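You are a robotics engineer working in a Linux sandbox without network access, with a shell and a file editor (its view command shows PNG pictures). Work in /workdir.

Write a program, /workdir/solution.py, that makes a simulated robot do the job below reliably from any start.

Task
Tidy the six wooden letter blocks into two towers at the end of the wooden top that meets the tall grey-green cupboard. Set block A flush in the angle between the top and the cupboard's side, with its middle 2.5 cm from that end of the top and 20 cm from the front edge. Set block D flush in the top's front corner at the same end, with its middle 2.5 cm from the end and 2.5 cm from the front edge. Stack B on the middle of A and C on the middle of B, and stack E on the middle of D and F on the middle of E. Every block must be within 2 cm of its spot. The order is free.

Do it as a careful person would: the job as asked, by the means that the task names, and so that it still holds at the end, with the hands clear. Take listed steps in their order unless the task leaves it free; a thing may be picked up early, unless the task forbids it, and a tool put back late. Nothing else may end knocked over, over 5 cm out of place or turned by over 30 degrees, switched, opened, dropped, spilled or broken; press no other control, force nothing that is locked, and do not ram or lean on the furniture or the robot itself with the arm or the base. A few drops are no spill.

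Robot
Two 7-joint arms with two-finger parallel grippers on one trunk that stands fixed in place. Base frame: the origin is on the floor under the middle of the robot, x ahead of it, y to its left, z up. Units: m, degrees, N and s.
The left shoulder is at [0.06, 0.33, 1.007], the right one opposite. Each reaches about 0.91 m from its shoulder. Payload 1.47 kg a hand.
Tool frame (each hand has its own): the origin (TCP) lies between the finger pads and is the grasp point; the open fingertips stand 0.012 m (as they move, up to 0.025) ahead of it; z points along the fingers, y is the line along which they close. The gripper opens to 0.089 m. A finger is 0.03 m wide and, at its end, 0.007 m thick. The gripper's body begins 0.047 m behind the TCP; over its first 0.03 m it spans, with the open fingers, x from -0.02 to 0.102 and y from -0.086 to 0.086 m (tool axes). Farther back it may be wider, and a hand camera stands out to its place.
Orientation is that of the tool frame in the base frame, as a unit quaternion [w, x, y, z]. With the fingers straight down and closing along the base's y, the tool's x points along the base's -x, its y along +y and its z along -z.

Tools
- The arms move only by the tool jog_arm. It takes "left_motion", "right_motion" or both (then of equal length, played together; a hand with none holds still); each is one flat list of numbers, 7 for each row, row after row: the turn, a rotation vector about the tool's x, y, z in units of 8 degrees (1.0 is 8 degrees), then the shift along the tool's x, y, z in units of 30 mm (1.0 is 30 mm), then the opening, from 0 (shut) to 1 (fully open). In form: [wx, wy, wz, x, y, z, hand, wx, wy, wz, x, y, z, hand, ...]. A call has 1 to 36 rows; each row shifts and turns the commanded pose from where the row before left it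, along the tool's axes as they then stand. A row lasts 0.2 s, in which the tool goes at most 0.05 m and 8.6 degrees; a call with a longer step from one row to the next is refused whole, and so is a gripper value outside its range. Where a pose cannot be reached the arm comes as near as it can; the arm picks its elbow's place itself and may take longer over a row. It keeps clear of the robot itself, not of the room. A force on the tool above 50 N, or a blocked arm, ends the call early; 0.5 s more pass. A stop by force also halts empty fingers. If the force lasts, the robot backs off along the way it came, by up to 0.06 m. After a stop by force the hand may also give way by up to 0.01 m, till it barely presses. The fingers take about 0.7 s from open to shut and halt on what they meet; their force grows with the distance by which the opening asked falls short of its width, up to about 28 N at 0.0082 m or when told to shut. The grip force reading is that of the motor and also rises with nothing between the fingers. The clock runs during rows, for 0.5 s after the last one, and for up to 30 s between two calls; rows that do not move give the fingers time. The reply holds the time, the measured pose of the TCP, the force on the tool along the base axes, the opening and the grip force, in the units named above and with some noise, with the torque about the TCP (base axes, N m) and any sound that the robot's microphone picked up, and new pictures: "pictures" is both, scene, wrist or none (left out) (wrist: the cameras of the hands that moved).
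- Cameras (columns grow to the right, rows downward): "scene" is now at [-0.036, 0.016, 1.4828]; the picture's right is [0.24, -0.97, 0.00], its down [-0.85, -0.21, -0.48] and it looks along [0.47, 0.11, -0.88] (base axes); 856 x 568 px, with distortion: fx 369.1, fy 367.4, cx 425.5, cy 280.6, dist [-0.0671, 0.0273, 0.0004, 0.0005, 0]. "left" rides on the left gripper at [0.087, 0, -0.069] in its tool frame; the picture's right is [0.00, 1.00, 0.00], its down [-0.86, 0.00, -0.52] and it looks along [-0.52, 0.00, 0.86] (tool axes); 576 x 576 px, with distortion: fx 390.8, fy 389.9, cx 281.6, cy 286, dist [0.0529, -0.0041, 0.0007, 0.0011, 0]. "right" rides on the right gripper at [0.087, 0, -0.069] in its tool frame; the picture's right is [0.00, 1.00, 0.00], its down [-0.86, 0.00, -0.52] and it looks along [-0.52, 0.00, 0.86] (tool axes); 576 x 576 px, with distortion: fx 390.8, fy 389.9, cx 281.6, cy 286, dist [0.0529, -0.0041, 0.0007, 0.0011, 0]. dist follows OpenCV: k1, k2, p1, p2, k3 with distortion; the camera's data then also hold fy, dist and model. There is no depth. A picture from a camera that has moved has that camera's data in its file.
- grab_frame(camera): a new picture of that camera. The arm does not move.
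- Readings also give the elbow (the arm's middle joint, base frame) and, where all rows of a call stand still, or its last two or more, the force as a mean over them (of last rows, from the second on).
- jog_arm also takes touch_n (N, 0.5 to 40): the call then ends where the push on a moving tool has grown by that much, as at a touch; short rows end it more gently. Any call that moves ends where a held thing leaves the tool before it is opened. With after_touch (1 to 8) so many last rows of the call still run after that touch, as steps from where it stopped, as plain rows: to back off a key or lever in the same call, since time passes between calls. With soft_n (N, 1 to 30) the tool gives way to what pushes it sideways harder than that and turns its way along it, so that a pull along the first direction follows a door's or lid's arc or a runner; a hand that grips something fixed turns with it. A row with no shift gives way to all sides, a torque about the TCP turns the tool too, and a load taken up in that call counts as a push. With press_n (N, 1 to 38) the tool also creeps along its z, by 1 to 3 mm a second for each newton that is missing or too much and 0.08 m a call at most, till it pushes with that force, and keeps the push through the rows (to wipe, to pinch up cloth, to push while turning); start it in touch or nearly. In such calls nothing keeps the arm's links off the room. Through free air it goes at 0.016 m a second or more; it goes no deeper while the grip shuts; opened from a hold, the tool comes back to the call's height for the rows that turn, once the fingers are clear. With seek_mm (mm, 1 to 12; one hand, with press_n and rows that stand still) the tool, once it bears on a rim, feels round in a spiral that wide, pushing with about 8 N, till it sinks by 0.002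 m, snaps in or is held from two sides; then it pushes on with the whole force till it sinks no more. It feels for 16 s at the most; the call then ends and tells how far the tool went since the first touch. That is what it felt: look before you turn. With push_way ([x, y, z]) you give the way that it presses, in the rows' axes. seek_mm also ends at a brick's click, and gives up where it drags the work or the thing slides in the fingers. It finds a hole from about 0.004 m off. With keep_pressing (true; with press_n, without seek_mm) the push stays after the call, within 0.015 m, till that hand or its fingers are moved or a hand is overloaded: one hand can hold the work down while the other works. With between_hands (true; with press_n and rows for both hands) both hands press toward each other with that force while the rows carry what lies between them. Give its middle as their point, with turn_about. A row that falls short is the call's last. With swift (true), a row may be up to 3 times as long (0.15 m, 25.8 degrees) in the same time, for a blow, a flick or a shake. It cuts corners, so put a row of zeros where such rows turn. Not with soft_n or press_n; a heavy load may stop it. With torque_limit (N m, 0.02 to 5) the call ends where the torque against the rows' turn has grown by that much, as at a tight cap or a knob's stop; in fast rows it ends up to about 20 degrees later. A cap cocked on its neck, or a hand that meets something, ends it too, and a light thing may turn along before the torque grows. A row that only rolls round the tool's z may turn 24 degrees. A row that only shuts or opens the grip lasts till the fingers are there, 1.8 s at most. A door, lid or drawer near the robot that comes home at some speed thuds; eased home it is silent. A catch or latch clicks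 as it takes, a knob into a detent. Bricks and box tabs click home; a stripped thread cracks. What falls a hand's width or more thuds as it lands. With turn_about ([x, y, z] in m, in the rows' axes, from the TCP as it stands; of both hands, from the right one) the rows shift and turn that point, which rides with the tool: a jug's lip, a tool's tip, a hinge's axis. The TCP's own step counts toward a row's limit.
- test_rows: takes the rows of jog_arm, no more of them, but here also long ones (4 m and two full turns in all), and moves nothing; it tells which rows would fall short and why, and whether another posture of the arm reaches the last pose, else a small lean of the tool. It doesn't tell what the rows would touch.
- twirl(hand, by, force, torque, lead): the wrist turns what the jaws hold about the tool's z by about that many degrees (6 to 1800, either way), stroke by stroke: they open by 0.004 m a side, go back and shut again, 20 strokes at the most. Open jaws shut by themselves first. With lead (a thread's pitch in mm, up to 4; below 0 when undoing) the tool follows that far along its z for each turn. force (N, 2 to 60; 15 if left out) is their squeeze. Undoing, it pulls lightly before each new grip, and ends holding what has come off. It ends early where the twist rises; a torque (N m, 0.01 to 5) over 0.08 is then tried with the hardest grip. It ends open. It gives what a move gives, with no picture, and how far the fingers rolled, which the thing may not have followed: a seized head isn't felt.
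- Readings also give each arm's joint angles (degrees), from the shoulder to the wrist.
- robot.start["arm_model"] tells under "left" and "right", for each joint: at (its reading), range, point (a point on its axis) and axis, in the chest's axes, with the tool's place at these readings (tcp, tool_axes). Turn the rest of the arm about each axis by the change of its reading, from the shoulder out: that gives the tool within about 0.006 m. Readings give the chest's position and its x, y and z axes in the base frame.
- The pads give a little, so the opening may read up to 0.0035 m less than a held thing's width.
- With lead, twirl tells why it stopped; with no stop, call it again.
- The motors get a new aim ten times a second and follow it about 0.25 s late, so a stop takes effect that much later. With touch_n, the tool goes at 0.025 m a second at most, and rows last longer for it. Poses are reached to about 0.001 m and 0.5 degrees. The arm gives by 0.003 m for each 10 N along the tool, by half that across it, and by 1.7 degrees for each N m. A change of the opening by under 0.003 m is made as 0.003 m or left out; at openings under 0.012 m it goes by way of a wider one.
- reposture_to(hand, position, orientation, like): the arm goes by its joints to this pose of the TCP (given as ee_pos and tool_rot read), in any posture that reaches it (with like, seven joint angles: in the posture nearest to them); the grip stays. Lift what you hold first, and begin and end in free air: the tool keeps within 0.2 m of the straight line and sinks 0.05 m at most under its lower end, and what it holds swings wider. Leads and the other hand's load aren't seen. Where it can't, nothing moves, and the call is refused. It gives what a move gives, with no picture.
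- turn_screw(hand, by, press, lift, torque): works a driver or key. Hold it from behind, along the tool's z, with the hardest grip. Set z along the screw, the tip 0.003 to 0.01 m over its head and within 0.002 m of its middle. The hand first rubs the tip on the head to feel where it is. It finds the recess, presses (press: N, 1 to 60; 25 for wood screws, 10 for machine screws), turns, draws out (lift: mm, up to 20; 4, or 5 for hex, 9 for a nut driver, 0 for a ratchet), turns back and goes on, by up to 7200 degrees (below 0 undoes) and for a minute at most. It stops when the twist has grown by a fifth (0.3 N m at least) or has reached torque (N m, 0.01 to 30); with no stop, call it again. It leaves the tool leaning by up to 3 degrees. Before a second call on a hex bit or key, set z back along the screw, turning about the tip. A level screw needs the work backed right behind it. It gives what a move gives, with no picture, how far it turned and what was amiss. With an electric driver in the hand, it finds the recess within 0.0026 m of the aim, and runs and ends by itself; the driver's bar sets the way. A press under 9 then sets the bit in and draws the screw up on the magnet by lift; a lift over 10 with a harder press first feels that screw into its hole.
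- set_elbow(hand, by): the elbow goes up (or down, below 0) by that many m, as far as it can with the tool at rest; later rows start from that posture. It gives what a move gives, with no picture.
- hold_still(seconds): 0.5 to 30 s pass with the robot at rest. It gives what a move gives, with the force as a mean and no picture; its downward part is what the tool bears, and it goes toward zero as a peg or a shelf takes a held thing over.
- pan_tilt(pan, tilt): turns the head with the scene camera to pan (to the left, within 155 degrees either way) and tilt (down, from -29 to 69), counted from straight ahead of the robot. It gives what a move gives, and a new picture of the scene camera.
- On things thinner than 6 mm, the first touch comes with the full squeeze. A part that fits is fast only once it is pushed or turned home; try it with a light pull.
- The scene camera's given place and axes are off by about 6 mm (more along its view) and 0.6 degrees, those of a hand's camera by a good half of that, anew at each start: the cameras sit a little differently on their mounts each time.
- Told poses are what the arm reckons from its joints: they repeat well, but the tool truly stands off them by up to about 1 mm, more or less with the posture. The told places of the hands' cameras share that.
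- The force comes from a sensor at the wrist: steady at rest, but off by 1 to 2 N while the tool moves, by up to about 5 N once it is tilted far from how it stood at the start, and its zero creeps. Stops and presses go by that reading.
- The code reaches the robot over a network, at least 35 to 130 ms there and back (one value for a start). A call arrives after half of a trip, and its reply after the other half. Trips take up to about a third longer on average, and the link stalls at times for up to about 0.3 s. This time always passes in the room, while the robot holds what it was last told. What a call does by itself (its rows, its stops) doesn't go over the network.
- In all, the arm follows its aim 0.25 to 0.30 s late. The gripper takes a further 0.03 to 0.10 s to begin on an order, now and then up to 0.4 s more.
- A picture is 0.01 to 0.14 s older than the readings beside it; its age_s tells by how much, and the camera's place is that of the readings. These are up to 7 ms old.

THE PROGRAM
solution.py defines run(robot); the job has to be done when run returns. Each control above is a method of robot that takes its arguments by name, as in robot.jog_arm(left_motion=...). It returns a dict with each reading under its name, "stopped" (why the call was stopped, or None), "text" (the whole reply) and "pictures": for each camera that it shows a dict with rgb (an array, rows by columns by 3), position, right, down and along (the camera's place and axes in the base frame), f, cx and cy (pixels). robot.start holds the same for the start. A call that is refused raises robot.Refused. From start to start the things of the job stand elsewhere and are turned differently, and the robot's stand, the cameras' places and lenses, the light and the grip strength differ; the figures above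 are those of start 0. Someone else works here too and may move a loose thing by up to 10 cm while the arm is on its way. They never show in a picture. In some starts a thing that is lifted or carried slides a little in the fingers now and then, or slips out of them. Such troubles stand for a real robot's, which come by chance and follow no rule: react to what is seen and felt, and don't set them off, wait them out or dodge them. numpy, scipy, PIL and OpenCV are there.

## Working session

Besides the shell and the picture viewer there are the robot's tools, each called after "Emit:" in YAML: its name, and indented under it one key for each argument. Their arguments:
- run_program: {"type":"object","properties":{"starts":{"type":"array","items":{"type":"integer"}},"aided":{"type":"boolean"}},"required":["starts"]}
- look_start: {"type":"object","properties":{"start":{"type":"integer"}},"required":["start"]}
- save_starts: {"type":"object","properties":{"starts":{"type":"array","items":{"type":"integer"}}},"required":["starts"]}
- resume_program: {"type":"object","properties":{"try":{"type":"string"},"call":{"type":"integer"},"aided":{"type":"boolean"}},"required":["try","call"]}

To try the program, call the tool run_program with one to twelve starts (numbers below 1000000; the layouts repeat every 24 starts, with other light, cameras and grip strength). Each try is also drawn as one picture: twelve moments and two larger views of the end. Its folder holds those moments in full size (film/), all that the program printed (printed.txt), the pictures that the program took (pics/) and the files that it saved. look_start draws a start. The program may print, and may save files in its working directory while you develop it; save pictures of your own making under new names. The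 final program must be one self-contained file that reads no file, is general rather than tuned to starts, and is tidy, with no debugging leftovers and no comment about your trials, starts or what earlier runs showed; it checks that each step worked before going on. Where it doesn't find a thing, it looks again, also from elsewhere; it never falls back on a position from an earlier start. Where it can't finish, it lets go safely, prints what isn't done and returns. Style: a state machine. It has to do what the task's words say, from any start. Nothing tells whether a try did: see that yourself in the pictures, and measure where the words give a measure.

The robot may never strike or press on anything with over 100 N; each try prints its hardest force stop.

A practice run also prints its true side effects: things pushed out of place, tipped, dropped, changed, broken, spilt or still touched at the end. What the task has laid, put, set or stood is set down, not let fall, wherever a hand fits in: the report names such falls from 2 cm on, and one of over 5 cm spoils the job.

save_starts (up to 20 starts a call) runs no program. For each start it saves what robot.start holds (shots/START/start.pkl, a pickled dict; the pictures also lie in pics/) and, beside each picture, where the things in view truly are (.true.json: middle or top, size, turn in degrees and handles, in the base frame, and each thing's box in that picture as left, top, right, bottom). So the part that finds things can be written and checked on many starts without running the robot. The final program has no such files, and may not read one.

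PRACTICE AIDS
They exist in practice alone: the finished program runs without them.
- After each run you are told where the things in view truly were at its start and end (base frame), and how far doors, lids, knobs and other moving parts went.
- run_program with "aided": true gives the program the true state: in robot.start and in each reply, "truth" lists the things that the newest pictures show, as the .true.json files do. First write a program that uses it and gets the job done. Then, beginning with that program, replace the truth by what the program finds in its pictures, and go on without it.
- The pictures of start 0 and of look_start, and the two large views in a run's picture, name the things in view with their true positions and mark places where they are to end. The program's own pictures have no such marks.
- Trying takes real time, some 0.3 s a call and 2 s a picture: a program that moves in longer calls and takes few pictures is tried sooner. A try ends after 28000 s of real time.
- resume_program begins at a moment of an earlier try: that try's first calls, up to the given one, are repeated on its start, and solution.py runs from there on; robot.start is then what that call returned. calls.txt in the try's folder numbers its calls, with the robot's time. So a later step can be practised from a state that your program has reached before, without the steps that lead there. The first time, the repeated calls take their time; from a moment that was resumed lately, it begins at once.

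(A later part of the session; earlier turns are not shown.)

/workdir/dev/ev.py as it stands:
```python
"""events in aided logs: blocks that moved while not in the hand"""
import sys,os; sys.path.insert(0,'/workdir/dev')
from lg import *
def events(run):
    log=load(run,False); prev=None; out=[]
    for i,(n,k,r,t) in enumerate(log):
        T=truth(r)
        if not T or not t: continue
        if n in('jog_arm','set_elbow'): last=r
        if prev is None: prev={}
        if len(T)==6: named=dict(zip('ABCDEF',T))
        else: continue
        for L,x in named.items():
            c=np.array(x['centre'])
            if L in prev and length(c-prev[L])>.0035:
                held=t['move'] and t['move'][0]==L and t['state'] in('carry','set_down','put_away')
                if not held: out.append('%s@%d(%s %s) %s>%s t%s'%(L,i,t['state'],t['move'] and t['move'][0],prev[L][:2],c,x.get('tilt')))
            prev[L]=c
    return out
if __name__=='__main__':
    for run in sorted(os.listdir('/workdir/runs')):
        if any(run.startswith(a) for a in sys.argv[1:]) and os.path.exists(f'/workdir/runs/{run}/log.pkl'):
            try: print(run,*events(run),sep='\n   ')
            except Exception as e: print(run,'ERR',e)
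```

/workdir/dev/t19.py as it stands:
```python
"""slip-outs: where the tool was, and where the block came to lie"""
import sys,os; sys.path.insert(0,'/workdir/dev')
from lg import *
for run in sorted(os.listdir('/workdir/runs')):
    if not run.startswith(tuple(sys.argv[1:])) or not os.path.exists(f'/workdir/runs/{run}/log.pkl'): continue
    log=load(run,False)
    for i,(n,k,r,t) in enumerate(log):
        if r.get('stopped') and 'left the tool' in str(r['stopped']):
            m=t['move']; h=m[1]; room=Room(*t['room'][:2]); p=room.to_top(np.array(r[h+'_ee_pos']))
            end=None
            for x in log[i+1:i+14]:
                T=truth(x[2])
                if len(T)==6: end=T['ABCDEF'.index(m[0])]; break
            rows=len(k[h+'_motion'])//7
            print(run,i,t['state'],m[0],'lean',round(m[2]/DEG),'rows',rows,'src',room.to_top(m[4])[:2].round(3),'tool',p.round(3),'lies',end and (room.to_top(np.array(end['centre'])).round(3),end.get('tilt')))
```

Emit:
run_program:
  starts: [40,42,43,44,45,46,47,48,49,51,52,53]
  aided: true

```text
start 40: the program ran to its end; ended at 362 s after 142 calls; force stops 0; side effects: none; picture: runs/022_start40/film.png
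truly, at the start (base frame, m): letter block middle [0.55, 0.192, 0.87], turned 90.0 degrees; letter block middle [0.543, 0.025, 0.87], turned -71.0 degrees; letter block middle [0.43, 0.012, 0.87], turned 90.0 degrees; letter block middle [0.43, 0.192, 0.87], turned 90.0 degrees; letter block middle [0.56, 0.102, 0.87], turned 90.0 degrees; letter block middle [0.423, 0.119, 0.87], turned -42.0 degrees; used nappy middle [0.46, 0.35, 0.877]; baby scale tare button middle [0.544, 0.48, 0.877], slid to -0.0 (shut 0.0, open 0.002); fresh nappy middle [0.45, 0.53, 0.861]; wipes warmer power button middle [0.661, 0.13, 0.87], slid to -0.0 (shut 0.0, open 0.002); linen cupboard door middle [0.488, -0.484, 1.07], turned to 0.0 degrees (shut 0.0, open 100.0); wipes warmer lid middle [0.739, 0.06, 0.959], turned to -0.0 degrees (shut 0.0, open 105.0); wipes warmer middle [0.738, 0.06, 0.901], turned -90.0 degrees
truly, at the end (base frame, m): letter block middle [0.556, -0.197, 0.87], turned 0.0 degrees; letter block middle [0.555, -0.197, 0.91], turned -90.0 degrees; letter block middle [0.555, -0.196, 0.95], turned 180.0 degrees; letter block middle [0.38, -0.197, 0.87], turned 0.0 degrees; letter block middle [0.38, -0.196, 0.91], turned 90.0 degrees; letter block middle [0.38, -0.195, 0.95], turned -90.0 degrees; linen cupboard door middle [0.488, -0.484, 1.07], turned to 0.0 degrees (shut 0.0, open 100.0); fresh nappy middle [0.45, 0.53, 0.861]; used nappy middle [0.46, 0.35, 0.877]; baby scale tare button middle [0.544, 0.48, 0.877], slid to -0.0 (shut 0.0, open 0.002); bath thermometer middle [0.44, 0.736, 0.862], turned 90.0 degrees
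truly, parts that move: baby scale tare button slides from 0 (shut) to 2 (open) mm: -0 at the start, -0 to -0 on the way, -0 at the end; wipes warmer power button slides from 0 (shut) to 2 (open) mm: -0 at the start, -0 to -0 on the way, -0 at the end; linen cupboard door turns from 0 (shut) to 100 (open) degrees: 0 at the start, 0 to 0 on the way, 0 at the end; wipes warmer lid turns from 0 (shut) to 105 (open) degrees: -0 at the start, -0 to -0 on the way, -0 at the end; bath thermometer power button slides from 0 (shut) to 2 (open) mm: -0 at the start, -0 to -0 on the way, -0 at the end; cleaning cupboard door turns from 0 (shut) to 100 (open) degrees: 0 at the start, 0 to 0 on the way, 0 at the end
room [ 0.355  -0.221   0.8509] -0.17 0.083 ABCDEF
38 A:l l26 h180>90 
48 B:l l26 h109>90 
59 C:l l33 h0>90 
70 D:l l13 h-90>180 
   [75 jog_arm t=168.8] stopped in row 14 (left hand): the held thing left the tool; the commanded pose is now the measured one
75 carry>DROPPED
78 dropped>CHOOSE
78 choose>INSPECT
86 inspect {} 0
86 D:l l13 h-119>180 
   [91 jog_arm t=206.4] stopped in row 14 (left hand): the held thing left the tool; the commanded pose is now the measured one
91 carry>DROPPED
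94 dropped>CHOOSE
94 choose>INSPECT
104 inspect {} 0
104 D:r l13 h134>90 
114 E:r l-38 h0>0 
125 F:r l13 h138>90 
Both towers stand.
cpu 91

start 42: the program ran to its end; ended at 407 s after 170 calls; force stops 0; side effects: none; picture: runs/022_start42/film.png
truly, at the start (base frame, m): letter block middle [0.6, 0.21, 0.87], turned 90.0 degrees; letter block middle [0.617, 0.014, 0.87], turned -158.0 degrees; letter block middle [0.48, 0.03, 0.87], turned 90.0 degrees; letter block middle [0.48, 0.21, 0.87], turned 90.0 degrees; letter block middle [0.599, 0.101, 0.87], turned 119.0 degrees; letter block middle [0.49, 0.12, 0.87], turned 90.0 degrees; bath thermometer power button middle [0.49, 0.695, 0.875], slid to -0.0 (shut 0.0, open 0.002); bath thermometer middle [0.49, 0.736, 0.862], turned 90.0 degrees; fresh nappy middle [0.5, 0.53, 0.861]; linen cupboard door middle [0.538, -0.484, 1.07], turned to 0.0 degrees (shut 0.0, open 100.0); baby scale tare button middle [0.594, 0.48, 0.877], slid to -0.0 (shut 0.0, open 0.002); used nappy middle [0.51, 0.35, 0.877]
truly, at the end (base frame, m): letter block middle [0.606, -0.198, 0.87], turned -90.0 degrees; letter block middle [0.607, -0.196, 0.91], turned -180.0 degrees; letter block middle [0.607, -0.198, 0.95], turned -180.0 degrees; letter block middle [0.431, -0.197, 0.87], turned 0.0 degrees; letter block middle [0.432, -0.198, 0.91], turned 90.0 degrees; letter block middle [0.431, -0.198, 0.95], turned 90.0 degrees; linen cupboard door middle [0.538, -0.484, 1.07], turned to 0.0 degrees (shut 0.0, open 100.0); fresh nappy middle [0.5, 0.53, 0.861]; used nappy middle [0.51, 0.35, 0.877]; baby scale tare button middle [0.594, 0.48, 0.877], slid to -0.0 (shut 0.0, open 0.002);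 bath thermometer middle [0.49, 0.736, 0.862], turned 90.0 degrees
truly, parts that move: bath thermometer power button slides from 0 (shut) to 2 (open) mm: -0 at the start, -0 to -0 on the way, -0 at the end; linen cupboard door turns from 0 (shut) to 100 (open) degrees: 0 at the start, 0 to 0 on the way, 0 at the end; baby scale tare button slides from 0 (shut) to 2 (open) mm: -0 at the start, -0 to -0 on the way, -0 at the end; wipes warmer power button slides from 0 (shut) to 2 (open) mm: -0 at the start, -0 to -0 on the way, -0 at the end; wipes warmer lid turns from 0 (shut) to 105 (open) degrees: -0 at the start, -0 to -0 on the way, -0 at the end; cleaning cupboard door turns from 0 (shut) to 100 (open) degrees: 0 at the start, 0 to 0 on the way, 0 at the end; top care drawer slides from 0 (shut) to 376 (open) mm: 0 at the start, 0 to 0 on the way, 0 at the end
room [ 0.4061 -0.2225  0.8502] -0.11 0.098 ABCDEF
38 A:l l26 h-90>90 
49 B:l l40 h112>90 
60 C:l l40 h0>90 
71 D:l l0 h-180>180 
   [77 jog_arm t=172.2] stopped in row 5 (left hand): the held thing left the tool; the commanded pose is now the measured one
77 carry>DROPPED
80 dropped>CHOOSE
80 choose>SEARCH
88 search>INSPECT
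96 inspect {'D': 9} 0
96 D:l l0 h-171>0 [0.567 0.207 0.87 ]
106 choose>INSPECT
114 inspect {'D': -180} 0
114 D:l l40TIP h-180>0 [0.567 0.207 0.87 ]
124 choose>INSPECT
132 inspect {} 0
132 D:l l0 h-90>180 
142 E:l l0 h-151>180 
153 F:l l0 h-180>180 
Both towers stand.
cpu 92

start 43: the program ran to its end; ended at 843 s after 260 calls; force stops 0; side effects: none; picture: runs/022_start43/film.png
truly, at the start (base frame, m): letter block middle [0.7, 0.173, 0.87], turned 90.0 degrees; letter block middle [0.688, -0.023, 0.87], turned 5.0 degrees; letter block middle [0.58, -0.007, 0.87], turned 90.0 degrees; letter block middle [0.58, 0.173, 0.87], turned 90.0 degrees; letter block middle [0.703, 0.082, 0.87], turned -131.0 degrees; letter block middle [0.59, 0.083, 0.87], turned 90.0 degrees; bath thermometer power button middle [0.59, 0.695, 0.875], slid to -0.0 (shut 0.0, open 0.002); bath thermometer middle [0.59, 0.736, 0.862], turned 90.0 degrees; fresh nappy middle [0.6, 0.53, 0.861]
truly, at the end (base frame, m): letter block middle [0.706, -0.196, 0.87], turned 114.0 degrees; letter block middle [0.706, -0.196, 0.91], turned 20.0 degrees; letter block middle [0.706, -0.195, 0.95], turned 12.0 degrees; letter block middle [0.531, -0.198, 0.87], turned 90.0 degrees; letter block middle [0.53, -0.199, 0.91], turned 180.0 degrees; letter block middle [0.53, -0.198, 0.95], turned 90.0 degrees; linen cupboard door middle [0.638, -0.484, 1.07], turned to 0.0 degrees (shut 0.0, open 100.0); fresh nappy middle [0.6, 0.53, 0.861]; used nappy middle [0.61, 0.35, 0.877]; bath thermometer power button middle [0.59, 0.695, 0.875], slid to -0.0 (shut 0.0, open 0.002)
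truly, parts that move: bath thermometer power button slides from 0 (shut) to 2 (open) mm: -0 at the start, -0 to -0 on the way, -0 at the end; linen cupboard door turns from 0 (shut) to 100 (open) degrees: 0 at the start, 0 to 0 on the way, 0 at the end; wipes warmer power button slides from 0 (shut) to 2 (open) mm: -0 at the start, -0 to -0 on the way, -0 at the end; wipes warmer lid turns from 0 (shut) to 105 (open) degrees: -0 at the start, -0 to -0 on the way, -0 at the end; baby scale tare button slides from 0 (shut) to 2 (open) mm: -0 at the start, -0 to -0 on the way, -0 at the end; cleaning cupboard door turns from 0 (shut) to 100 (open) degrees: 0 at the start, 0 to 0 on the way, 0 at the end
room [ 0.5054 -0.2229  0.8502] -0.1 0.125 ABCDEF
38 A:l l-38 h0>0 [ 0.726 -0.093  0.87 ]
48 A:r l26 h180>90 
   [56 jog_arm t=134.5] stopped in row 15 (right hand): the held thing left the tool; the commanded pose is now the measured one
56 carry>DROPPED
59 dropped>CHOOSE
59 choose>SEARCH
67 search>INSPECT
75 inspect {'A': -173} 0
75 A:r l26 h97>90 [ 0.636 -0.093  0.87 ]
   [80 jog_arm t=211.0] stopped in row 8 (right hand): the held thing left the tool; the commanded pose is now the measured one
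80 carry>DROPPED
83 dropped>CHOOSE
83 choose>SEARCH
91 search>INSPECT
99 inspect {'A': -176} 0
99 A:l l-57TIP h4>90 [0.666 0.147 0.87 ]
   [106 jog_arm t=287.1] stopped in row 5 (left hand): the held thing left the tool; the commanded pose is now the measured one
106 carry>DROPPED
109 dropped>CHOOSE
109 choose>SEARCH
119 search>INSPECT
127 inspect {'A': -176} 0
127 A:l l-57TIP h4>90 [0.666 0.147 0.87 ]
139 choose>INSPECT
147 inspect {} 0
147 A:l l40 h90>114 
158 B:l l-26 h5>22 [ 0.696 -0.063  0.87 ]
169 B:l l40 h112>110 
180 choose>SEARCH
186 search>CHOOSE
186 C:r l26 h-180>102 
197 D:r l13 h-180>180 
207 E:l l13 h-131>180 
   [215 jog_arm t=701.8] stopped in row 14 (left hand): the held thing left the tool; the commanded pose is now the measured one
215 carry>DROPPED
218 dropped>CHOOSE
218 choose>INSPECT
230 inspect {} 0
230 E:l l13 h179>180 
242 F:l l26 h90>90 
Both towers stand.
cpu 575

start 44: the program ran to its end; ended at 265 s after 113 calls; force stops 0; side effects: none; picture: runs/022_start44/film.png
truly, at the start (base frame, m): letter block middle [0.55, 0.224, 0.87], turned 90.0 degrees; weighing top top [0.48, 0.38, 0.85], turned 90.0 degrees; letter block middle [0.552, 0.032, 0.87], turned 11.0 degrees; letter block middle [0.43, 0.044, 0.87], turned 90.0 degrees; letter block middle [0.43, 0.224, 0.87], turned 90.0 degrees; letter block middle [0.543, 0.136, 0.87], turned -126.0 degrees; letter block middle [0.43, 0.116, 0.87], turned -124.0 degrees; linen cupboard door middle [0.488, -0.434, 1.07], turned to 0.0 degrees (shut 0.0, open 100.0); used nappy middle [0.46, 0.4, 0.877]; wipes warmer power button middle [0.661, 0.18, 0.87], slid to -0.0 (shut 0.0, open 0.002)
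truly, at the end (base frame, m): letter block middle [0.558, -0.148, 0.87], turned -90.0 degrees; letter block middle [0.558, -0.148, 0.91], turned 0.0 degrees; letter block middle [0.558, -0.148, 0.95], turned -180.0 degrees; letter block middle [0.382, -0.148, 0.87], turned 90.0 degrees; letter block middle [0.382, -0.148, 0.91], turned -180.0 degrees; letter block middle [0.381, -0.149, 0.95], turned 180.0 degrees; linen cupboard door middle [0.488, -0.434, 1.07], turned to 0.0 degrees (shut 0.0, open 100.0); used nappy middle [0.46, 0.4, 0.877]; fresh nappy middle [0.45, 0.58, 0.861]; baby scale tare button middle [0.544, 0.53, 0.877], slid to -0.0 (shut 0.0, open 0.002)
truly, parts that move: linen cupboard door turns from 0 (shut) to 100 (open) degrees: 0 at the start, 0 to 0 on the way, 0 at the end; wipes warmer power button slides from 0 (shut) to 2 (open) mm: -0 at the start, -0 to -0 on the way, -0 at the end; baby scale tare button slides from 0 (shut) to 2 (open) mm: -0 at the start, -0 to -0 on the way, -0 at the end; bath thermometer power button slides from 0 (shut) to 2 (open) mm: -0 at the start, -0 to -0 on the way, -0 at the end; wipes warmer lid turns from 0 (shut) to 105 (open) degrees: -0 at the start, -0 to -0 on the way, -0 at the end; cleaning cupboard door turns from 0 (shut) to 100 (open) degrees: 0 at the start, 0 to 0 on the way, 0 at the end
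room [ 0.3554 -0.1736  0.8503] -0.17 0.127 ABCDEF
38 A:l l26 h-90>90 
48 B:l l26 h101>90 
59 C:l l26 h90>90 
64 grasp>CHOOSE
64 C:l l33 h3>90 
75 D:l l0 h90>90 
85 E:l l0 h-127>180 
96 F:l l0 h-124>180 
Both towers stand.
cpu 49

start 45: the program ran to its end; ended at 258 s after 109 calls; force stops 0; side effects: none; picture: runs/022_start45/film.png
truly, at the start (base frame, m): letter block middle [0.6, 0.335, 0.87], turned 90.0 degrees; letter block middle [0.6, 0.155, 0.87], turned 90.0 degrees; letter block middle [0.494, 0.138, 0.87], turned -12.0 degrees; letter block middle [0.48, 0.335, 0.87], turned 90.0 degrees; letter block middle [0.61, 0.245, 0.87], turned 90.0 degrees; letter block middle [0.476, 0.263, 0.87], turned -108.0 degrees; used nappy middle [0.51, 0.45, 0.877]; linen cupboard door middle [0.538, -0.384, 1.07], turned to 0.0 degrees (shut 0.0, open 100.0); wipes warmer power button middle [0.711, 0.23, 0.87], slid to -0.0 (shut 0.0, open 0.002); baby scale tare button middle [0.594, 0.58, 0.877], slid to -0.0 (shut 0.0, open 0.002); fresh nappy middle [0.5, 0.63, 0.861]
truly, at the end (base frame, m): letter block middle [0.604, -0.099, 0.87], turned 0.0 degrees; letter block middle [0.605, -0.099, 0.91], turned 89.0 degrees; letter block middle [0.605, -0.099, 0.95], turned 0.0 degrees; letter block middle [0.431, -0.098, 0.87], turned 0.0 degrees; letter block middle [0.432, -0.099, 0.91], turned 90.0 degrees; letter block middle [0.432, -0.099, 0.95], turned -90.0 degrees; linen cupboard door middle [0.538, -0.384, 1.07], turned to 0.0 degrees (shut 0.0, open 100.0); used nappy middle [0.51, 0.45, 0.877]; fresh nappy middle [0.5, 0.63, 0.861]; baby scale tare button middle [0.594, 0.58, 0.877], slid to -0.0 (shut 0.0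, open 0.002)
truly, parts that move: linen cupboard door turns from 0 (shut) to 100 (open) degrees: 0 at the start, 0 to 0 on the way, 0 at the end; wipes warmer power button slides from 0 (shut) to 2 (open) mm: -0 at the start, -0 to -0 on the way, -0 at the end; baby scale tare button slides from 0 (shut) to 2 (open) mm: -0 at the start, -0 to -0 on the way, -0 at the end; wipes warmer lid turns from 0 (shut) to 105 (open) degrees: -0 at the start, -0 to -0 on the way, -0 at the end; bath thermometer power button slides from 0 (shut) to 2 (open) mm: -0 at the start, -0 to -0 on the way, -0 at the end; top care drawer slides from 0 (shut) to 376 (open) mm: 0 at the start, 0 to 0 on the way, 0 at the end; cleaning cupboard door turns from 0 (shut) to 100 (open) degrees: 0 at the start, 0 to 0 on the way, 0 at the end
room [ 0.4052 -0.1225  0.8493] -0.11 0.097 ABCDEF
39 A:l l26 h180>90 
49 B:l l26 h90>90 
60 C:l l26 h77>90 
71 D:l l0 h-90>180 
81 E:l l0 h-180>180 
92 F:l l13 h72>90 
Both towers stand.
cpu 44

start 46: the program ran to its end; ended at 673 s after 237 calls; force stops 0; side effects: none; picture: runs/022_start46/film.png
truly, at the start (base frame, m): letter block middle [0.6, 0.208, 0.87], turned 90.0 degrees; letter block middle [0.593, 0.01, 0.87], turned -134.0 degrees; letter block middle [0.495, 0.007, 0.87], turned -127.0 degrees; letter block middle [0.48, 0.208, 0.87], turned 90.0 degrees; letter block middle [0.615, 0.099, 0.87], turned 91.0 degrees; letter block middle [0.473, 0.105, 0.87], turned 49.0 degrees; bath thermometer power button middle [0.49, 0.695, 0.875], slid to -0.0 (shut 0.0, open 0.002); bath thermometer middle [0.49, 0.736, 0.862], turned 90.0 degrees; fresh nappy middle [0.5, 0.53, 0.861]; linen cupboard door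 middle [0.538, -0.484, 1.07], turned to 0.0 degrees (shut 0.0, open 100.0); baby scale tare button middle [0.594, 0.48, 0.877], slid to -0.0 (shut 0.0, open 0.002); used nappy middle [0.51, 0.35, 0.877]
truly, at the end (base frame, m): letter block middle [0.605, -0.2, 0.87], turned 180.0 degrees; letter block middle [0.606, -0.201, 0.91], turned 180.0 degrees; letter block middle [0.605, -0.202, 0.95], turned 180.0 degrees; letter block middle [0.429, -0.197, 0.87], turned 89.0 degrees; letter block middle [0.429, -0.198, 0.91], turned 89.0 degrees; letter block middle [0.429, -0.198, 0.95], turned -1.0 degrees; linen cupboard door middle [0.538, -0.484, 1.07], turned to 0.0 degrees (shut 0.0, open 100.0); fresh nappy middle [0.5, 0.53, 0.861]; used nappy middle [0.51, 0.35, 0.877]; baby scale tare button middle [0.594, 0.48, 0.877], slid to -0.0 (shut 0.0, open 0.002); bath thermometer middle [0.49, 0.736, 0.862], turned 90.0 degrees
truly, parts that move: bath thermometer power button slides from 0 (shut) to 2 (open) mm: -0 at the start, -0 to -0 on the way, -0 at the end; linen cupboard door turns from 0 (shut) to 100 (open) degrees: 0 at the start, 0 to 0 on the way, 0 at the end; baby scale tare button slides from 0 (shut) to 2 (open) mm: -0 at the start, -0 to -0 on the way, -0 at the end; wipes warmer power button slides from 0 (shut) to 2 (open) mm: -0 at the start, -0 to -0 on the way, -0 at the end; wipes warmer lid turns from 0 (shut) to 105 (open) degrees: -0 at the start, -0 to -0 on the way, -0 at the end; cleaning cupboard door turns from 0 (shut) to 100 (open) degrees: 0 at the start, 0 to 0 on the way, 0 at the end
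room [ 0.4044 -0.2237  0.85  ] -0.37 0.102 ABCDEF
38 A:l l26 h0>90 
49 B:l l26 h136>90 
60 C:r l40 h144>90 
73 D:r l0 h-180>180 
   [78 jog_arm t=187.8] stopped in row 20 (right hand): the held thing left the tool; the commanded pose is now the measured one
78 carry>DROPPED
81 dropped>CHOOSE
81 choose>SEARCH
89 search>INSPECT
97 inspect {'D': -110} 0
97 F:r l13 h160>180 [ 0.536 -0.034  0.87 ]
99 approach>SEARCH
107 search>INSPECT
117 inspect {'D': -110} 0
117 D:l l0 h70>0 [ 0.475 -0.094  0.87 ]
127 choose>INSPECT
137 inspect {'D': 179} 0
137 D:l l33TIP h179>-90 [ 0.565 -0.095  0.87 ]
149 choose>INSPECT
161 inspect {} 0
161 D:l l0 h89>90 
   [166 jog_arm t=468.7] stopped in row 9 (left hand): the held thing left the tool; the commanded pose is now the measured one
166 carry>DROPPED
169 dropped>CHOOSE
169 choose>INSPECT
181 inspect {} 0
181 D:l l0 h90>90 
192 E:l l0 h-180>180 
   [197 jog_arm t=579.9] stopped in row 6 (left hand): the held thing left the tool; the commanded pose is now the measured one
197 carry>DROPPED
200 dropped>CHOOSE
200 choose>INSPECT
208 inspect {} 0
208 E:l l0 h179>180 
220 F:l l0 h-156>180 
Both towers stand.
cpu 266

start 47: the program ran to its end; ended at 544 s after 180 calls; force stops 0; side effects: none; picture: runs/022_start47/film.png
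truly, at the start (base frame, m): letter block middle [0.7, 0.219, 0.87], turned 90.0 degrees; letter block middle [0.692, 0.034, 0.87], turned 92.0 degrees; letter block middle [0.574, 0.017, 0.87], turned 146.0 degrees; letter block middle [0.58, 0.219, 0.87], turned 90.0 degrees; letter block middle [0.715, 0.109, 0.87], turned 58.0 degrees; letter block middle [0.59, 0.129, 0.87], turned 90.0 degrees; bath thermometer power button middle [0.59, 0.695, 0.875], slid to -0.0 (shut 0.0, open 0.002); bath thermometer middle [0.59, 0.736, 0.862], turned 90.0 degrees; fresh nappy middle [0.6, 0.53, 0.861]
truly, at the end (base frame, m): letter block middle [0.706, -0.197, 0.87], turned 0.0 degrees; letter block middle [0.706, -0.197, 0.91], turned 8.0 degrees; letter block middle [0.705, -0.197, 0.95], turned 102.0 degrees; letter block middle [0.531, -0.194, 0.87], turned 90.0 degrees; letter block middle [0.532, -0.195, 0.91], turned 0.0 degrees; letter block middle [0.532, -0.195, 0.95], turned 90.0 degrees; linen cupboard door middle [0.638, -0.484, 1.07], turned to 0.0 degrees (shut 0.0, open 100.0); fresh nappy middle [0.6, 0.53, 0.861]; used nappy middle [0.61, 0.35, 0.877]; bath thermometer power button middle [0.59, 0.695, 0.875], slid to -0.0 (shut 0.0, open 0.002)
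truly, parts that move: bath thermometer power button slides from 0 (shut) to 2 (open) mm: -0 at the start, -0 to -0 on the way, -0 at the end; linen cupboard door turns from 0 (shut) to 100 (open) degrees: 0 at the start, 0 to 0 on the way, 0 at the end; wipes warmer power button slides from 0 (shut) to 2 (open) mm: -0 at the start, -0 to -0 on the way, -0 at the end; wipes warmer lid turns from 0 (shut) to 105 (open) degrees: -0 at the start, -0 to -0 on the way, -0 at the end; baby scale tare button slides from 0 (shut) to 2 (open) mm: -0 at the start, -0 to -0 on the way, -0 at the end; cleaning cupboard door turns from 0 (shut) to 100 (open) degrees: 0 at the start, 0 to 0 on the way, 0 at the end
room [ 0.5061 -0.223   0.8499] -0.04 0.082 ABCDEF
38 A:l l-26 h0>-68 [ 0.696 -0.093  0.87 ]
48 A:r l26 h112>90 
61 B:r l26 h-178>98 
   [66 jog_arm t=192.8] stopped in row 6 (right hand): the held thing left the tool; the commanded pose is now the measured one
66 carry>DROPPED
69 dropped>CHOOSE
69 choose>INSPECT
88 inspect {} 0
88 B:l l13 h-148>180 [ 0.696 -0.063  0.87 ]
99 B:r l33 h179>98 
112 C:r l26 h146>102 
123 D:l l13 h-180>180 
   [130 jog_arm t=420.2] stopped in row 20 (left hand): the held thing left the tool; the commanded pose is now the measured one
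130 carry>DROPPED
133 dropped>CHOOSE
133 choose>INSPECT
141 inspect {} 0
141 D:l l13 h107>90 
150 E:l l13 h-122>180 
162 F:l l26 h90>90 
Both towers stand.
cpu 180

start 48: the program ran to its end; ended at 245 s after 108 calls; force stops 0; side effects: none; picture: runs/022_start48/film.png
truly, at the start (base frame, m): letter block middle [0.55, 0.247, 0.87], turned 90.0 degrees; letter block middle [0.55, 0.067, 0.87], turned 90.0 degrees; letter block middle [0.429, 0.074, 0.87], turned -12.0 degrees; letter block middle [0.43, 0.247, 0.87], turned 90.0 degrees; letter block middle [0.542, 0.138, 0.87], turned 111.0 degrees; letter block middle [0.428, 0.159, 0.87], turned -123.0 degrees; wipes warmer lid middle [0.739, 0.11, 0.959], turned to -0.0 degrees (shut 0.0, open 105.0); used nappy middle [0.46, 0.4, 0.877]; wipes warmer power button middle [0.661, 0.18, 0.87], slid to -0.0 (shut 0.0, open 0.002); linen cupboard door middle [0.488, -0.434, 1.07], turned to 0.0 degrees (shut 0.0, open 100.0); wipes warmer middle [0.738, 0.11, 0.901], turned -90.0 degrees
truly, at the end (base frame, m): letter block middle [0.557, -0.146, 0.87], turned 0.0 degrees; letter block middle [0.557, -0.146, 0.91], turned 90.0 degrees; letter block middle [0.557, -0.146, 0.95], turned 0.0 degrees; letter block middle [0.381, -0.149, 0.87], turned 0.0 degrees; letter block middle [0.381, -0.148, 0.91], turned 90.0 degrees; letter block middle [0.381, -0.148, 0.95], turned 180.0 degrees; linen cupboard door middle [0.488, -0.434, 1.07], turned to 0.0 degrees (shut 0.0, open 100.0); used nappy middle [0.46, 0.4, 0.877]; fresh nappy middle [0.45, 0.58, 0.861]; baby scale tare button middle [0.544, 0.53, 0.877], slid to -0.0 (shut 0.0, open 0.002)
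truly, parts that move: wipes warmer lid turns from 0 (shut) to 105 (open) degrees: -0 at the start, -0 to -0 on the way, -0 at the end; wipes warmer power button slides from 0 (shut) to 2 (open) mm: -0 at the start, -0 to -0 on the way, -0 at the end; linen cupboard door turns from 0 (shut) to 100 (open) degrees: 0 at the start, 0 to 0 on the way, 0 at the end; bath thermometer power button slides from 0 (shut) to 2 (open) mm: -0 at the start, -0 to -0 on the way, -0 at the end; baby scale tare button slides from 0 (shut) to 2 (open) mm: -0 at the start, -0 to -0 on the way, -0 at the end; cleaning cupboard door turns from 0 (shut) to 100 (open) degrees: 0 at the start, 0 to 0 on the way, 0 at the end
room [ 0.3555 -0.1727  0.8497] 0.03 0.092 ABCDEF
38 A:l l26 h-180>90 
48 B:l l26 h90>90 
59 C:l l26 h78>90 
70 D:l l13 h-90>-180 
80 E:l l13 h-159>-180 
91 F:l l13 h-123>-180 
Both towers stand.
cpu 43

start 49: the program ran to its end; ended at 645 s after 230 calls; force stops 0; side effects: none; picture: runs/022_start49/film.png
truly, at the start (base frame, m): letter block middle [0.602, 0.294, 0.87], turned -107.0 degrees; letter block middle [0.6, 0.101, 0.87], turned 90.0 degrees; letter block middle [0.496, 0.099, 0.87], turned -170.0 degrees; letter block middle [0.48, 0.281, 0.87], turned 90.0 degrees; letter block middle [0.61, 0.191, 0.87], turned 90.0 degrees; letter block middle [0.509, 0.198, 0.87], turned 137.0 degrees; bath thermometer power button middle [0.49, 0.745, 0.875], slid to -0.0 (shut 0.0, open 0.002); bath thermometer middle [0.49, 0.786, 0.862], turned 90.0 degrees; fresh nappy middle [0.5, 0.58, 0.861]; baby scale tare button middle [0.594, 0.53, 0.877], slid to -0.0 (shut 0.0, open 0.002); used nappy middle [0.51, 0.4, 0.877]
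truly, at the end (base frame, m): letter block middle [0.606, -0.153, 0.87], turned 89.0 degrees; letter block middle [0.607, -0.153, 0.91], turned 89.0 degrees; letter block middle [0.607, -0.154, 0.95], turned 89.0 degrees; letter block middle [0.431, -0.148, 0.87], turned 0.0 degrees; letter block middle [0.431, -0.147, 0.91], turned 0.0 degrees; letter block middle [0.431, -0.147, 0.95], turned 90.0 degrees; linen cupboard door middle [0.538, -0.434, 1.07], turned to 0.0 degrees (shut 0.0, open 100.0); used nappy middle [0.51, 0.4, 0.877]; fresh nappy middle [0.5, 0.58, 0.861]; baby scale tare button middle [0.594, 0.53, 0.877], slid to -0.0 (shut 0.0, open 0.002)
truly, parts that move: bath thermometer power button slides from 0 (shut) to 2 (open) mm: -0 at the start, -0 to -0 on the way, -0 at the end; baby scale tare button slides from 0 (shut) to 2 (open) mm: -0 at the start, -0 to -0 on the way, -0 at the end; linen cupboard door turns from 0 (shut) to 100 (open) degrees: 0 at the start, 0 to 0 on the way, 0 at the end; wipes warmer power button slides from 0 (shut) to 2 (open) mm: -0 at the start, -0 to -0 on the way, -0 at the end; wipes warmer lid turns from 0 (shut) to 105 (open) degrees: -0 at the start, -0 to -0 on the way, -0 at the end; cleaning cupboard door turns from 0 (shut) to 100 (open) degrees: 0 at the start, 0 to 0 on the way, 0 at the end
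room [ 0.4059 -0.1736  0.8497] -0.18 0.062 ABCDEF
38 A:l l26 h-107>90 
49 B:l l26 h90>90 
   [54 jog_arm t=133.4] stopped in row 13 (left hand): the held thing left the tool; the commanded pose is now the measured one
54 carry>DROPPED
57 dropped>CHOOSE
57 choose>SEARCH
61 search>CHOOSE
61 choose>INSPECT
79 inspect {} 0
79 B:l l0 h83>90 [ 0.626 -0.044  0.87 ]
   [85 jog_arm t=242.6] stopped in row 5 (left hand): the held thing left the tool; the commanded pose is now the measured one
85 carry>DROPPED
88 dropped>CHOOSE
88 choose>INSPECT
96 inspect {} 0
96 B:l l0 h83>90 [ 0.626 -0.044  0.87 ]
107 B:l l26 h90>90 
118 C:l l40 h100>90 
   [123 jog_arm t=343.9] stopped in row 11 (left hand): the held thing left the tool; the commanded pose is now the measured one
123 carry>DROPPED
126 dropped>CHOOSE
126 choose>SEARCH
134 search>INSPECT
142 inspect {'C': 50} 0
142 C:l l40TIP h50>0 [ 0.566 -0.014  0.87 ]
152 choose>INSPECT
160 inspect {} 0
160 C:l l33 h91>90 
172 D:l l26 h-90>180 
183 E:l l26 h-90>180 
   [188 jog_arm t=526.8] stopped in row 21 (left hand): the held thing left the tool; the commanded pose is now the measured one
188 carry>DROPPED
191 dropped>CHOOSE
191 choose>INSPECT
201 inspect {} 0
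201 E:r l40 h89>90 
213 F:r l26 h-133>180 
Both towers stand.
cpu 172

start 51: the program ran to its end; ended at 698 s after 243 calls; force stops 0; side effects: none; picture: runs/022_start51/film.png
truly, at the start (base frame, m): letter block middle [0.75, 0.179, 0.87], turned 90.0 degrees; letter block middle [0.75, -0.001, 0.87], turned 90.0 degrees; letter block middle [0.638, 0.012, 0.87], turned 104.0 degrees; letter block middle [0.63, 0.179, 0.87], turned 90.0 degrees; letter block middle [0.76, 0.089, 0.87], turned 90.0 degrees; letter block middle [0.632, 0.075, 0.87], turned -165.0 degrees; used nappy middle [0.66, 0.3, 0.877]
truly, at the end (base frame, m): letter block middle [0.755, -0.248, 0.87], turned 16.0 degrees; letter block middle [0.755, -0.248, 0.91], turned 15.0 degrees; letter block middle [0.755, -0.25, 0.95], turned 20.0 degrees; letter block middle [0.58, -0.247, 0.87], turned 90.0 degrees; letter block middle [0.581, -0.247, 0.91], turned 0.0 degrees; letter block middle [0.58, -0.247, 0.95], turned 179.0 degrees; linen cupboard door middle [0.688, -0.534, 1.07], turned to 0.0 degrees (shut 0.0, open 100.0); fresh nappy middle [0.65, 0.48, 0.861]
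truly, parts that move: linen cupboard door turns from 0 (shut) to 100 (open) degrees: 0 at the start, 0 to 0 on the way, 0 at the end; wipes warmer power button slides from 0 (shut) to 2 (open) mm: -0 at the start, -0 to -0 on the way, -0 at the end; wipes warmer lid turns from 0 (shut) to 105 (open) degrees: -0 at the start, -0 to -0 on the way, -0 at the end; baby scale tare button slides from 0 (shut) to 2 (open) mm: -0 at the start, -0 to -0 on the way, -0 at the end; bath thermometer power button slides from 0 (shut) to 2 (open) mm: -0 at the start, -0 to -0 on the way, -0 at the end; top care drawer slides from 0 (shut) to 376 (open) mm: 0 at the start, 0 to 0 on the way, 0 at the end; cleaning cupboard door turns from 0 (shut) to 100 (open) degrees: 0 at the start, 0 to 0 on the way, 0 at the end
room [ 0.5546 -0.2719  0.8507] -0.2 0.083 ABCDEF
38 A:l l-38 h0>-22 [ 0.745 -0.143  0.871]
48 A:r l40 h158>106 
61 B:r l-38 h0>0 [ 0.745 -0.113  0.871]
71 B:r l40 h-180>106 
82 C:r l-13 h104>0 [ 0.685 -0.142  0.871]
   [87 jog_arm t=243.2] stopped in row 9 (right hand): the held thing left the tool; the commanded pose is now the measured one
87 carry>DROPPED
90 dropped>CHOOSE
90 choose>INSPECT
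98 inspect {} 0
98 C:r l40 h-177>110 
110 D:r l26 h180>180 
   [115 jog_arm t=334.6] stopped in row 5 (right hand): the held thing left the tool; the commanded pose is now the measured one
115 carry>DROPPED
118 dropped>CHOOSE
118 choose>INSPECT
128 inspect {} 0
128 D:l l33 h-149>180 
138 E:l l-38 h0>0 
   [144 jog_arm t=411.4] stopped in row 6 (left hand): the held thing left the tool; the commanded pose is now the measured one
144 carry>DROPPED
147 dropped>CHOOSE
147 choose>SEARCH
155 search>INSPECT
165 inspect {'E': 64} 0
165 E:l l-38 h-26>68 [0.746 0.157 0.871]
177 choose>SEARCH
185 search>INSPECT
195 inspect {'E': 158} 0
195 E:l l33TIP h158>0 [0.746 0.157 0.871]
207 choose>INSPECT
215 inspect {} 0
215 E:l l33 h-180>180 
226 F:l l40 h-165>180 
Both towers stand.
cpu 291

start 52: the program ran to its end; ended at 269 s after 110 calls; force stops 0; side effects: none; picture: runs/022_start52/film.png
truly, at the start (base frame, m): letter block middle [0.562, 0.304, 0.87], turned 83.0 degrees; letter block middle [0.55, 0.115, 0.87], turned 90.0 degrees; letter block middle [0.43, 0.115, 0.87], turned 90.0 degrees; letter block middle [0.43, 0.295, 0.87], turned 90.0 degrees; letter block middle [0.567, 0.214, 0.87], turned 37.0 degrees; letter block middle [0.44, 0.205, 0.87], turned 90.0 degrees; used nappy middle [0.46, 0.4, 0.877]; wipes warmer lid middle [0.739, 0.11, 0.959], turned to -0.0 degrees (shut 0.0, open 105.0); wipes warmer power button middle [0.661, 0.18, 0.87], slid to -0.0 (shut 0.0, open 0.002); wipes warmer middle [0.737, 0.11, 0.901], turned -90.0 degrees; baby scale tare button middle [0.544, 0.53, 0.877], slid to -0.0 (shut 0.0, open 0.002); fresh nappy middle [0.45, 0.58, 0.861]; linen cupboard door middle [0.488, -0.434, 1.07],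 turned to 0.0 degrees (shut 0.0, open 100.0); wipes warmer cord middle [0.857, -0.006, 0.898]
truly, at the end (base frame, m): letter block middle [0.556, -0.147, 0.87], turned -90.0 degrees; letter block middle [0.556, -0.146, 0.91], turned 90.0 degrees; letter block middle [0.556, -0.146, 0.95], turned 90.0 degrees; letter block middle [0.383, -0.148, 0.87], turned 90.0 degrees; letter block middle [0.382, -0.148, 0.91], turned 0.0 degrees; letter block middle [0.382, -0.148, 0.95], turned 90.0 degrees; linen cupboard door middle [0.488, -0.434, 1.07], turned to 0.0 degrees (shut 0.0, open 100.0); used nappy middle [0.46, 0.4, 0.877]; fresh nappy middle [0.45, 0.58, 0.861]; baby scale tare button middle [0.544, 0.53, 0.877], slid to -0.0 (shut 0.0, open 0.002); folded bath towel middle [0.674, -0.332, 1.032], turned -90.0 degrees; bath thermometer middle [0.44, 0.786, 0.862], turned 90.0 degrees; folded bath towel middle [0.677, -0.329, 0.97], turned -89.0 degrees; folded bath towel middle [0.677, -0.333, 0.908], turned -91.0 degrees
truly, parts that move: wipes warmer lid turns from 0 (shut) to 105 (open) degrees: -0 at the start, -0 to -0 on the way, -0 at the end; wipes warmer power button slides from 0 (shut) to 2 (open) mm: -0 at the start, -0 to -0 on the way, -0 at the end; baby scale tare button slides from 0 (shut) to 2 (open) mm: -0 at the start, -0 to -0 on the way, -0 at the end; linen cupboard door turns from 0 (shut) to 100 (open) degrees: 0 at the start, 0 to 0 on the way, 0 at the end; bath thermometer power button slides from 0 (shut) to 2 (open) mm: -0 at the start, -0 to -0 on the way, -0 at the end; top care drawer slides from 0 (shut) to 376 (open) mm: 0 at the start, 0 to 0 on the way, 0 at the end; cleaning cupboard door turns from 0 (shut) to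 100 (open) degrees: 0 at the start, 0 to 0 on the way, 0 at the end
room [ 0.3557 -0.1722  0.8504] -0.03 0.084 ABCDEF
38 A:l l26 h-96>90 
48 B:l l26 h90>90 
59 C:l l26 h90>90 
70 D:l l13 h-180>180 
81 E:l l13 h127>90 
93 F:l l13 h90>90 
Both towers stand.
cpu 42

start 53: the program ran to its end; ended at 270 s after 109 calls; force stops 0; side effects: none; picture: runs/022_start53/film.png
truly, at the start (base frame, m): letter block middle [0.612, 0.288, 0.87], turned -88.0 degrees; letter block middle [0.598, 0.124, 0.87], turned 105.0 degrees; letter block middle [0.477, 0.124, 0.87], turned 167.0 degrees; letter block middle [0.48, 0.29, 0.87], turned 90.0 degrees; letter block middle [0.61, 0.2, 0.87], turned 90.0 degrees; letter block middle [0.497, 0.218, 0.87], turned 172.0 degrees; used nappy middle [0.51, 0.4, 0.877]; fresh nappy middle [0.5, 0.58, 0.861]; baby scale tare button middle [0.594, 0.53, 0.877], slid to -0.0 (shut 0.0, open 0.002)
truly, at the end (base frame, m): letter block middle [0.607, -0.145, 0.87], turned 90.0 degrees; letter block middle [0.606, -0.146, 0.91], turned 90.0 degrees; letter block middle [0.606, -0.146, 0.95], turned -90.0 degrees; letter block middle [0.43, -0.146, 0.87], turned 0.0 degrees; letter block middle [0.429, -0.146, 0.91], turned 90.0 degrees; letter block middle [0.429, -0.147, 0.95], turned -180.0 degrees; linen cupboard door middle [0.538, -0.434, 1.07], turned to 0.0 degrees (shut 0.0, open 100.0); used nappy middle [0.51, 0.4, 0.877]; fresh nappy middle [0.5, 0.58, 0.861]; baby scale tare button middle [0.594, 0.53, 0.877], slid to -0.0 (shut 0.0, open 0.002)
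truly, parts that move: baby scale tare button slides from 0 (shut) to 2 (open) mm: -0 at the start, -0 to -0 on the way, -0 at the end; bath thermometer power button slides from 0 (shut) to 2 (open) mm: -0 at the start, -0 to -0 on the way, -0 at the end; linen cupboard door turns from 0 (shut) to 100 (open) degrees: 0 at the start, 0 to 0 on the way, 0 at the end; wipes warmer power button slides from 0 (shut) to 2 (open) mm: -0 at the start, -0 to -0 on the way, -0 at the end; wipes warmer lid turns from 0 (shut) to 105 (open) degrees: -0 at the start, -0 to -0 on the way, -0 at the end; cleaning cupboard door turns from 0 (shut) to 100 (open) degrees: 0 at the start, 0 to 0 on the way, 0 at the end; top care drawer slides from 0 (shut) to 376 (open) mm: 0 at the start, 0 to 0 on the way, 0 at the end
room [ 0.4056 -0.171   0.8507] -0.07 0.1 ABCDEF
38 A:l l26 h-88>90 
49 B:l l26 h105>90 
60 C:l l40 h-13>90 
71 D:l l0 h-90>180 
81 E:l l0 h180>180 
92 F:l l0 h172>180 
Both towers stand.
cpu 43
```

```bash
cd /workdir/dev; export OMP_NUM_THREADS=1; python3 ev.py 022 | cut -c1-150; python3 t19.py 020 022 | sed 's/array//' | cut -c1-150; python3 t22.py 022 | cut -c1-120
```

```text
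022_start40
022_start42
022_start43
   A@57(dropped A) [ 0.71  -0.191]>[ 0.686 -0.194  0.87 ] t90
022_start44
   C@62(grasp C) [0.43  0.044]>[0.469 0.01  0.87 ] t0
022_start45
   A@73(approach D) [0.6   0.335]>[ 0.604 -0.099  0.87 ] t0
   B@73(approach D) [0.6   0.155]>[ 0.605 -0.099  0.91 ] t0
   C@73(approach D) [0.494 0.138]>[ 0.605 -0.099  0.95 ] t0
022_start46
   F@78(carry D) [0.473 0.105]>[0.471 0.09  0.87 ] t0
022_start47
022_start48
022_start49
   A@54(carry B) [ 0.606 -0.148]>[ 0.606 -0.153  0.87 ] t0
   B@55(dropped B) [ 0.62  -0.062]>[ 0.615 -0.062  0.87 ] t0
022_start51
022_start52
022_start53
022_start40 80 D 4 4 top side None | tilt 0 err [-0.  0.] 51/21 46/10 51/12 50/72
022_start40 98 D 4 4 top side None | tilt 0 err [-0.  1.] 50/15 50/11 56/23 11/33
022_start42 90 D 4 4 bare side 9 | tilt 90 err [-0.  1.] 51/65 50/9 51/20 51/20
022_start42 108 D 4 4 bare side -180 | tilt 90 err [-0.  0.] 51/10 51/15 50/63 51/16
022_start42 126 D 4 4 top side None | tilt 0 err [ 0. -1.] 51/11 50/18 51/22 51/73
022_start43 69 A 4 4 bare side -173 | tilt 90 err [-1.  1.] 6/4 57/16 43/67 9/7
022_start43 93 A 4 4 bare side -176 | tilt 90 err [-1.  1.] 14/26 47/27 48/72 27/37
022_start43 121 A 4 4 bare side -176 | tilt 90 err [-1.  1.] 14/25 48/27 48/69 27/28
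022_start43 141 A 4 4 top side None | tilt 0 err [-1. -0.] 50/12 50/13 47/13 24/45
022_start43 224 E 4 4 top side None | tilt 0 err [-2. -0.] 55/15 16/20 10/10 54/83
022_start46 91 D 4 4 bare side -110 | tilt 90 err [-1. -0.] 35/47 50/16 51/16 57/78
022_start46 111 F 4 4 top side None | tilt 0 err [ 0. -1.] 50/11 50/22 51/11 51/64
022_start46 131 D 4 4 bare side 179 | tilt 90 err [-3. -1.] 51/13 50/26 50/67 52/39
022_start46 155 D 4 4 top side None | tilt 0 err [ 1. -1.] 51/13 51/10 25/9 28/43
022_start46 175 D 4 4 top side None | tilt 0 err [ 1. -1.] 51/25 50/12 29/10 30/50
022_start46 202 E 4 4 top side None | tilt 0 err [ 1. -1.] 51/12 50/13 51/17 43/53
022_start47 71 B 8 7 top side None | tilt 0 err [ 1. -1.] 57/10 56/7 29/24 32/57
022_start47 135 D 4 4 top side None | tilt 0 err [ 0. -0.] 56/16 58/8 -3/16 16/37
022_start49 63 B 8 6 top side None | tilt 0 err [-0. -0.] 53/20 57/12 21/19 16/12
022_start49 90 B 4 4 top side None | tilt 0 err [ 1. -1.] 53/14 51/10 23/23 16/10
022_start49 136 C 4 4 bare side 50 | tilt 90 err [ 0. -1.] 43/13 51/68 50/22 51/23
022_start49 154 C 4 4 top side None | tilt 0 err [ 1. -1.] 51/19 52/12 34/11 36/52
022_start49 195 E 4 4 top side None | tilt 0 err [ 0. -0.] 32/17 49/25 50/18 32/59
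022_start51 92 C 4 4 top side None | tilt 0 err [-1.  0.] 35/19 50/17 51/22 15/25
022_start51 122 D 4 4 top side None | tilt 0 err [-0. -1.] 51/9 51/15 33/14 49/73
022_start51 157 E 4 3 bare side 64 | tilt 90 err [-2. -0.] -29/5 50/64 48/20 51/11
022_start51 187 E 4 3 bare side 158 | tilt 90 err [-1. -0.] -29/3 42/68 48/78 50/17
022_start51 209 E 4 4 top side None | tilt 0 err [-1. -0.] 1/7 52/9 49/22 27/53Traceback (most recent call last):
  File "/workdir/dev/t19.py", line 9, in <module>
    m=t['move']; h=m[1]; room=Room(*t['room'][:2]); p=room.to_top(np.array(r[h+'_ee_pos']))
      ~^^^^^^^^
TypeError: 'NoneType' object is not subscriptable
```

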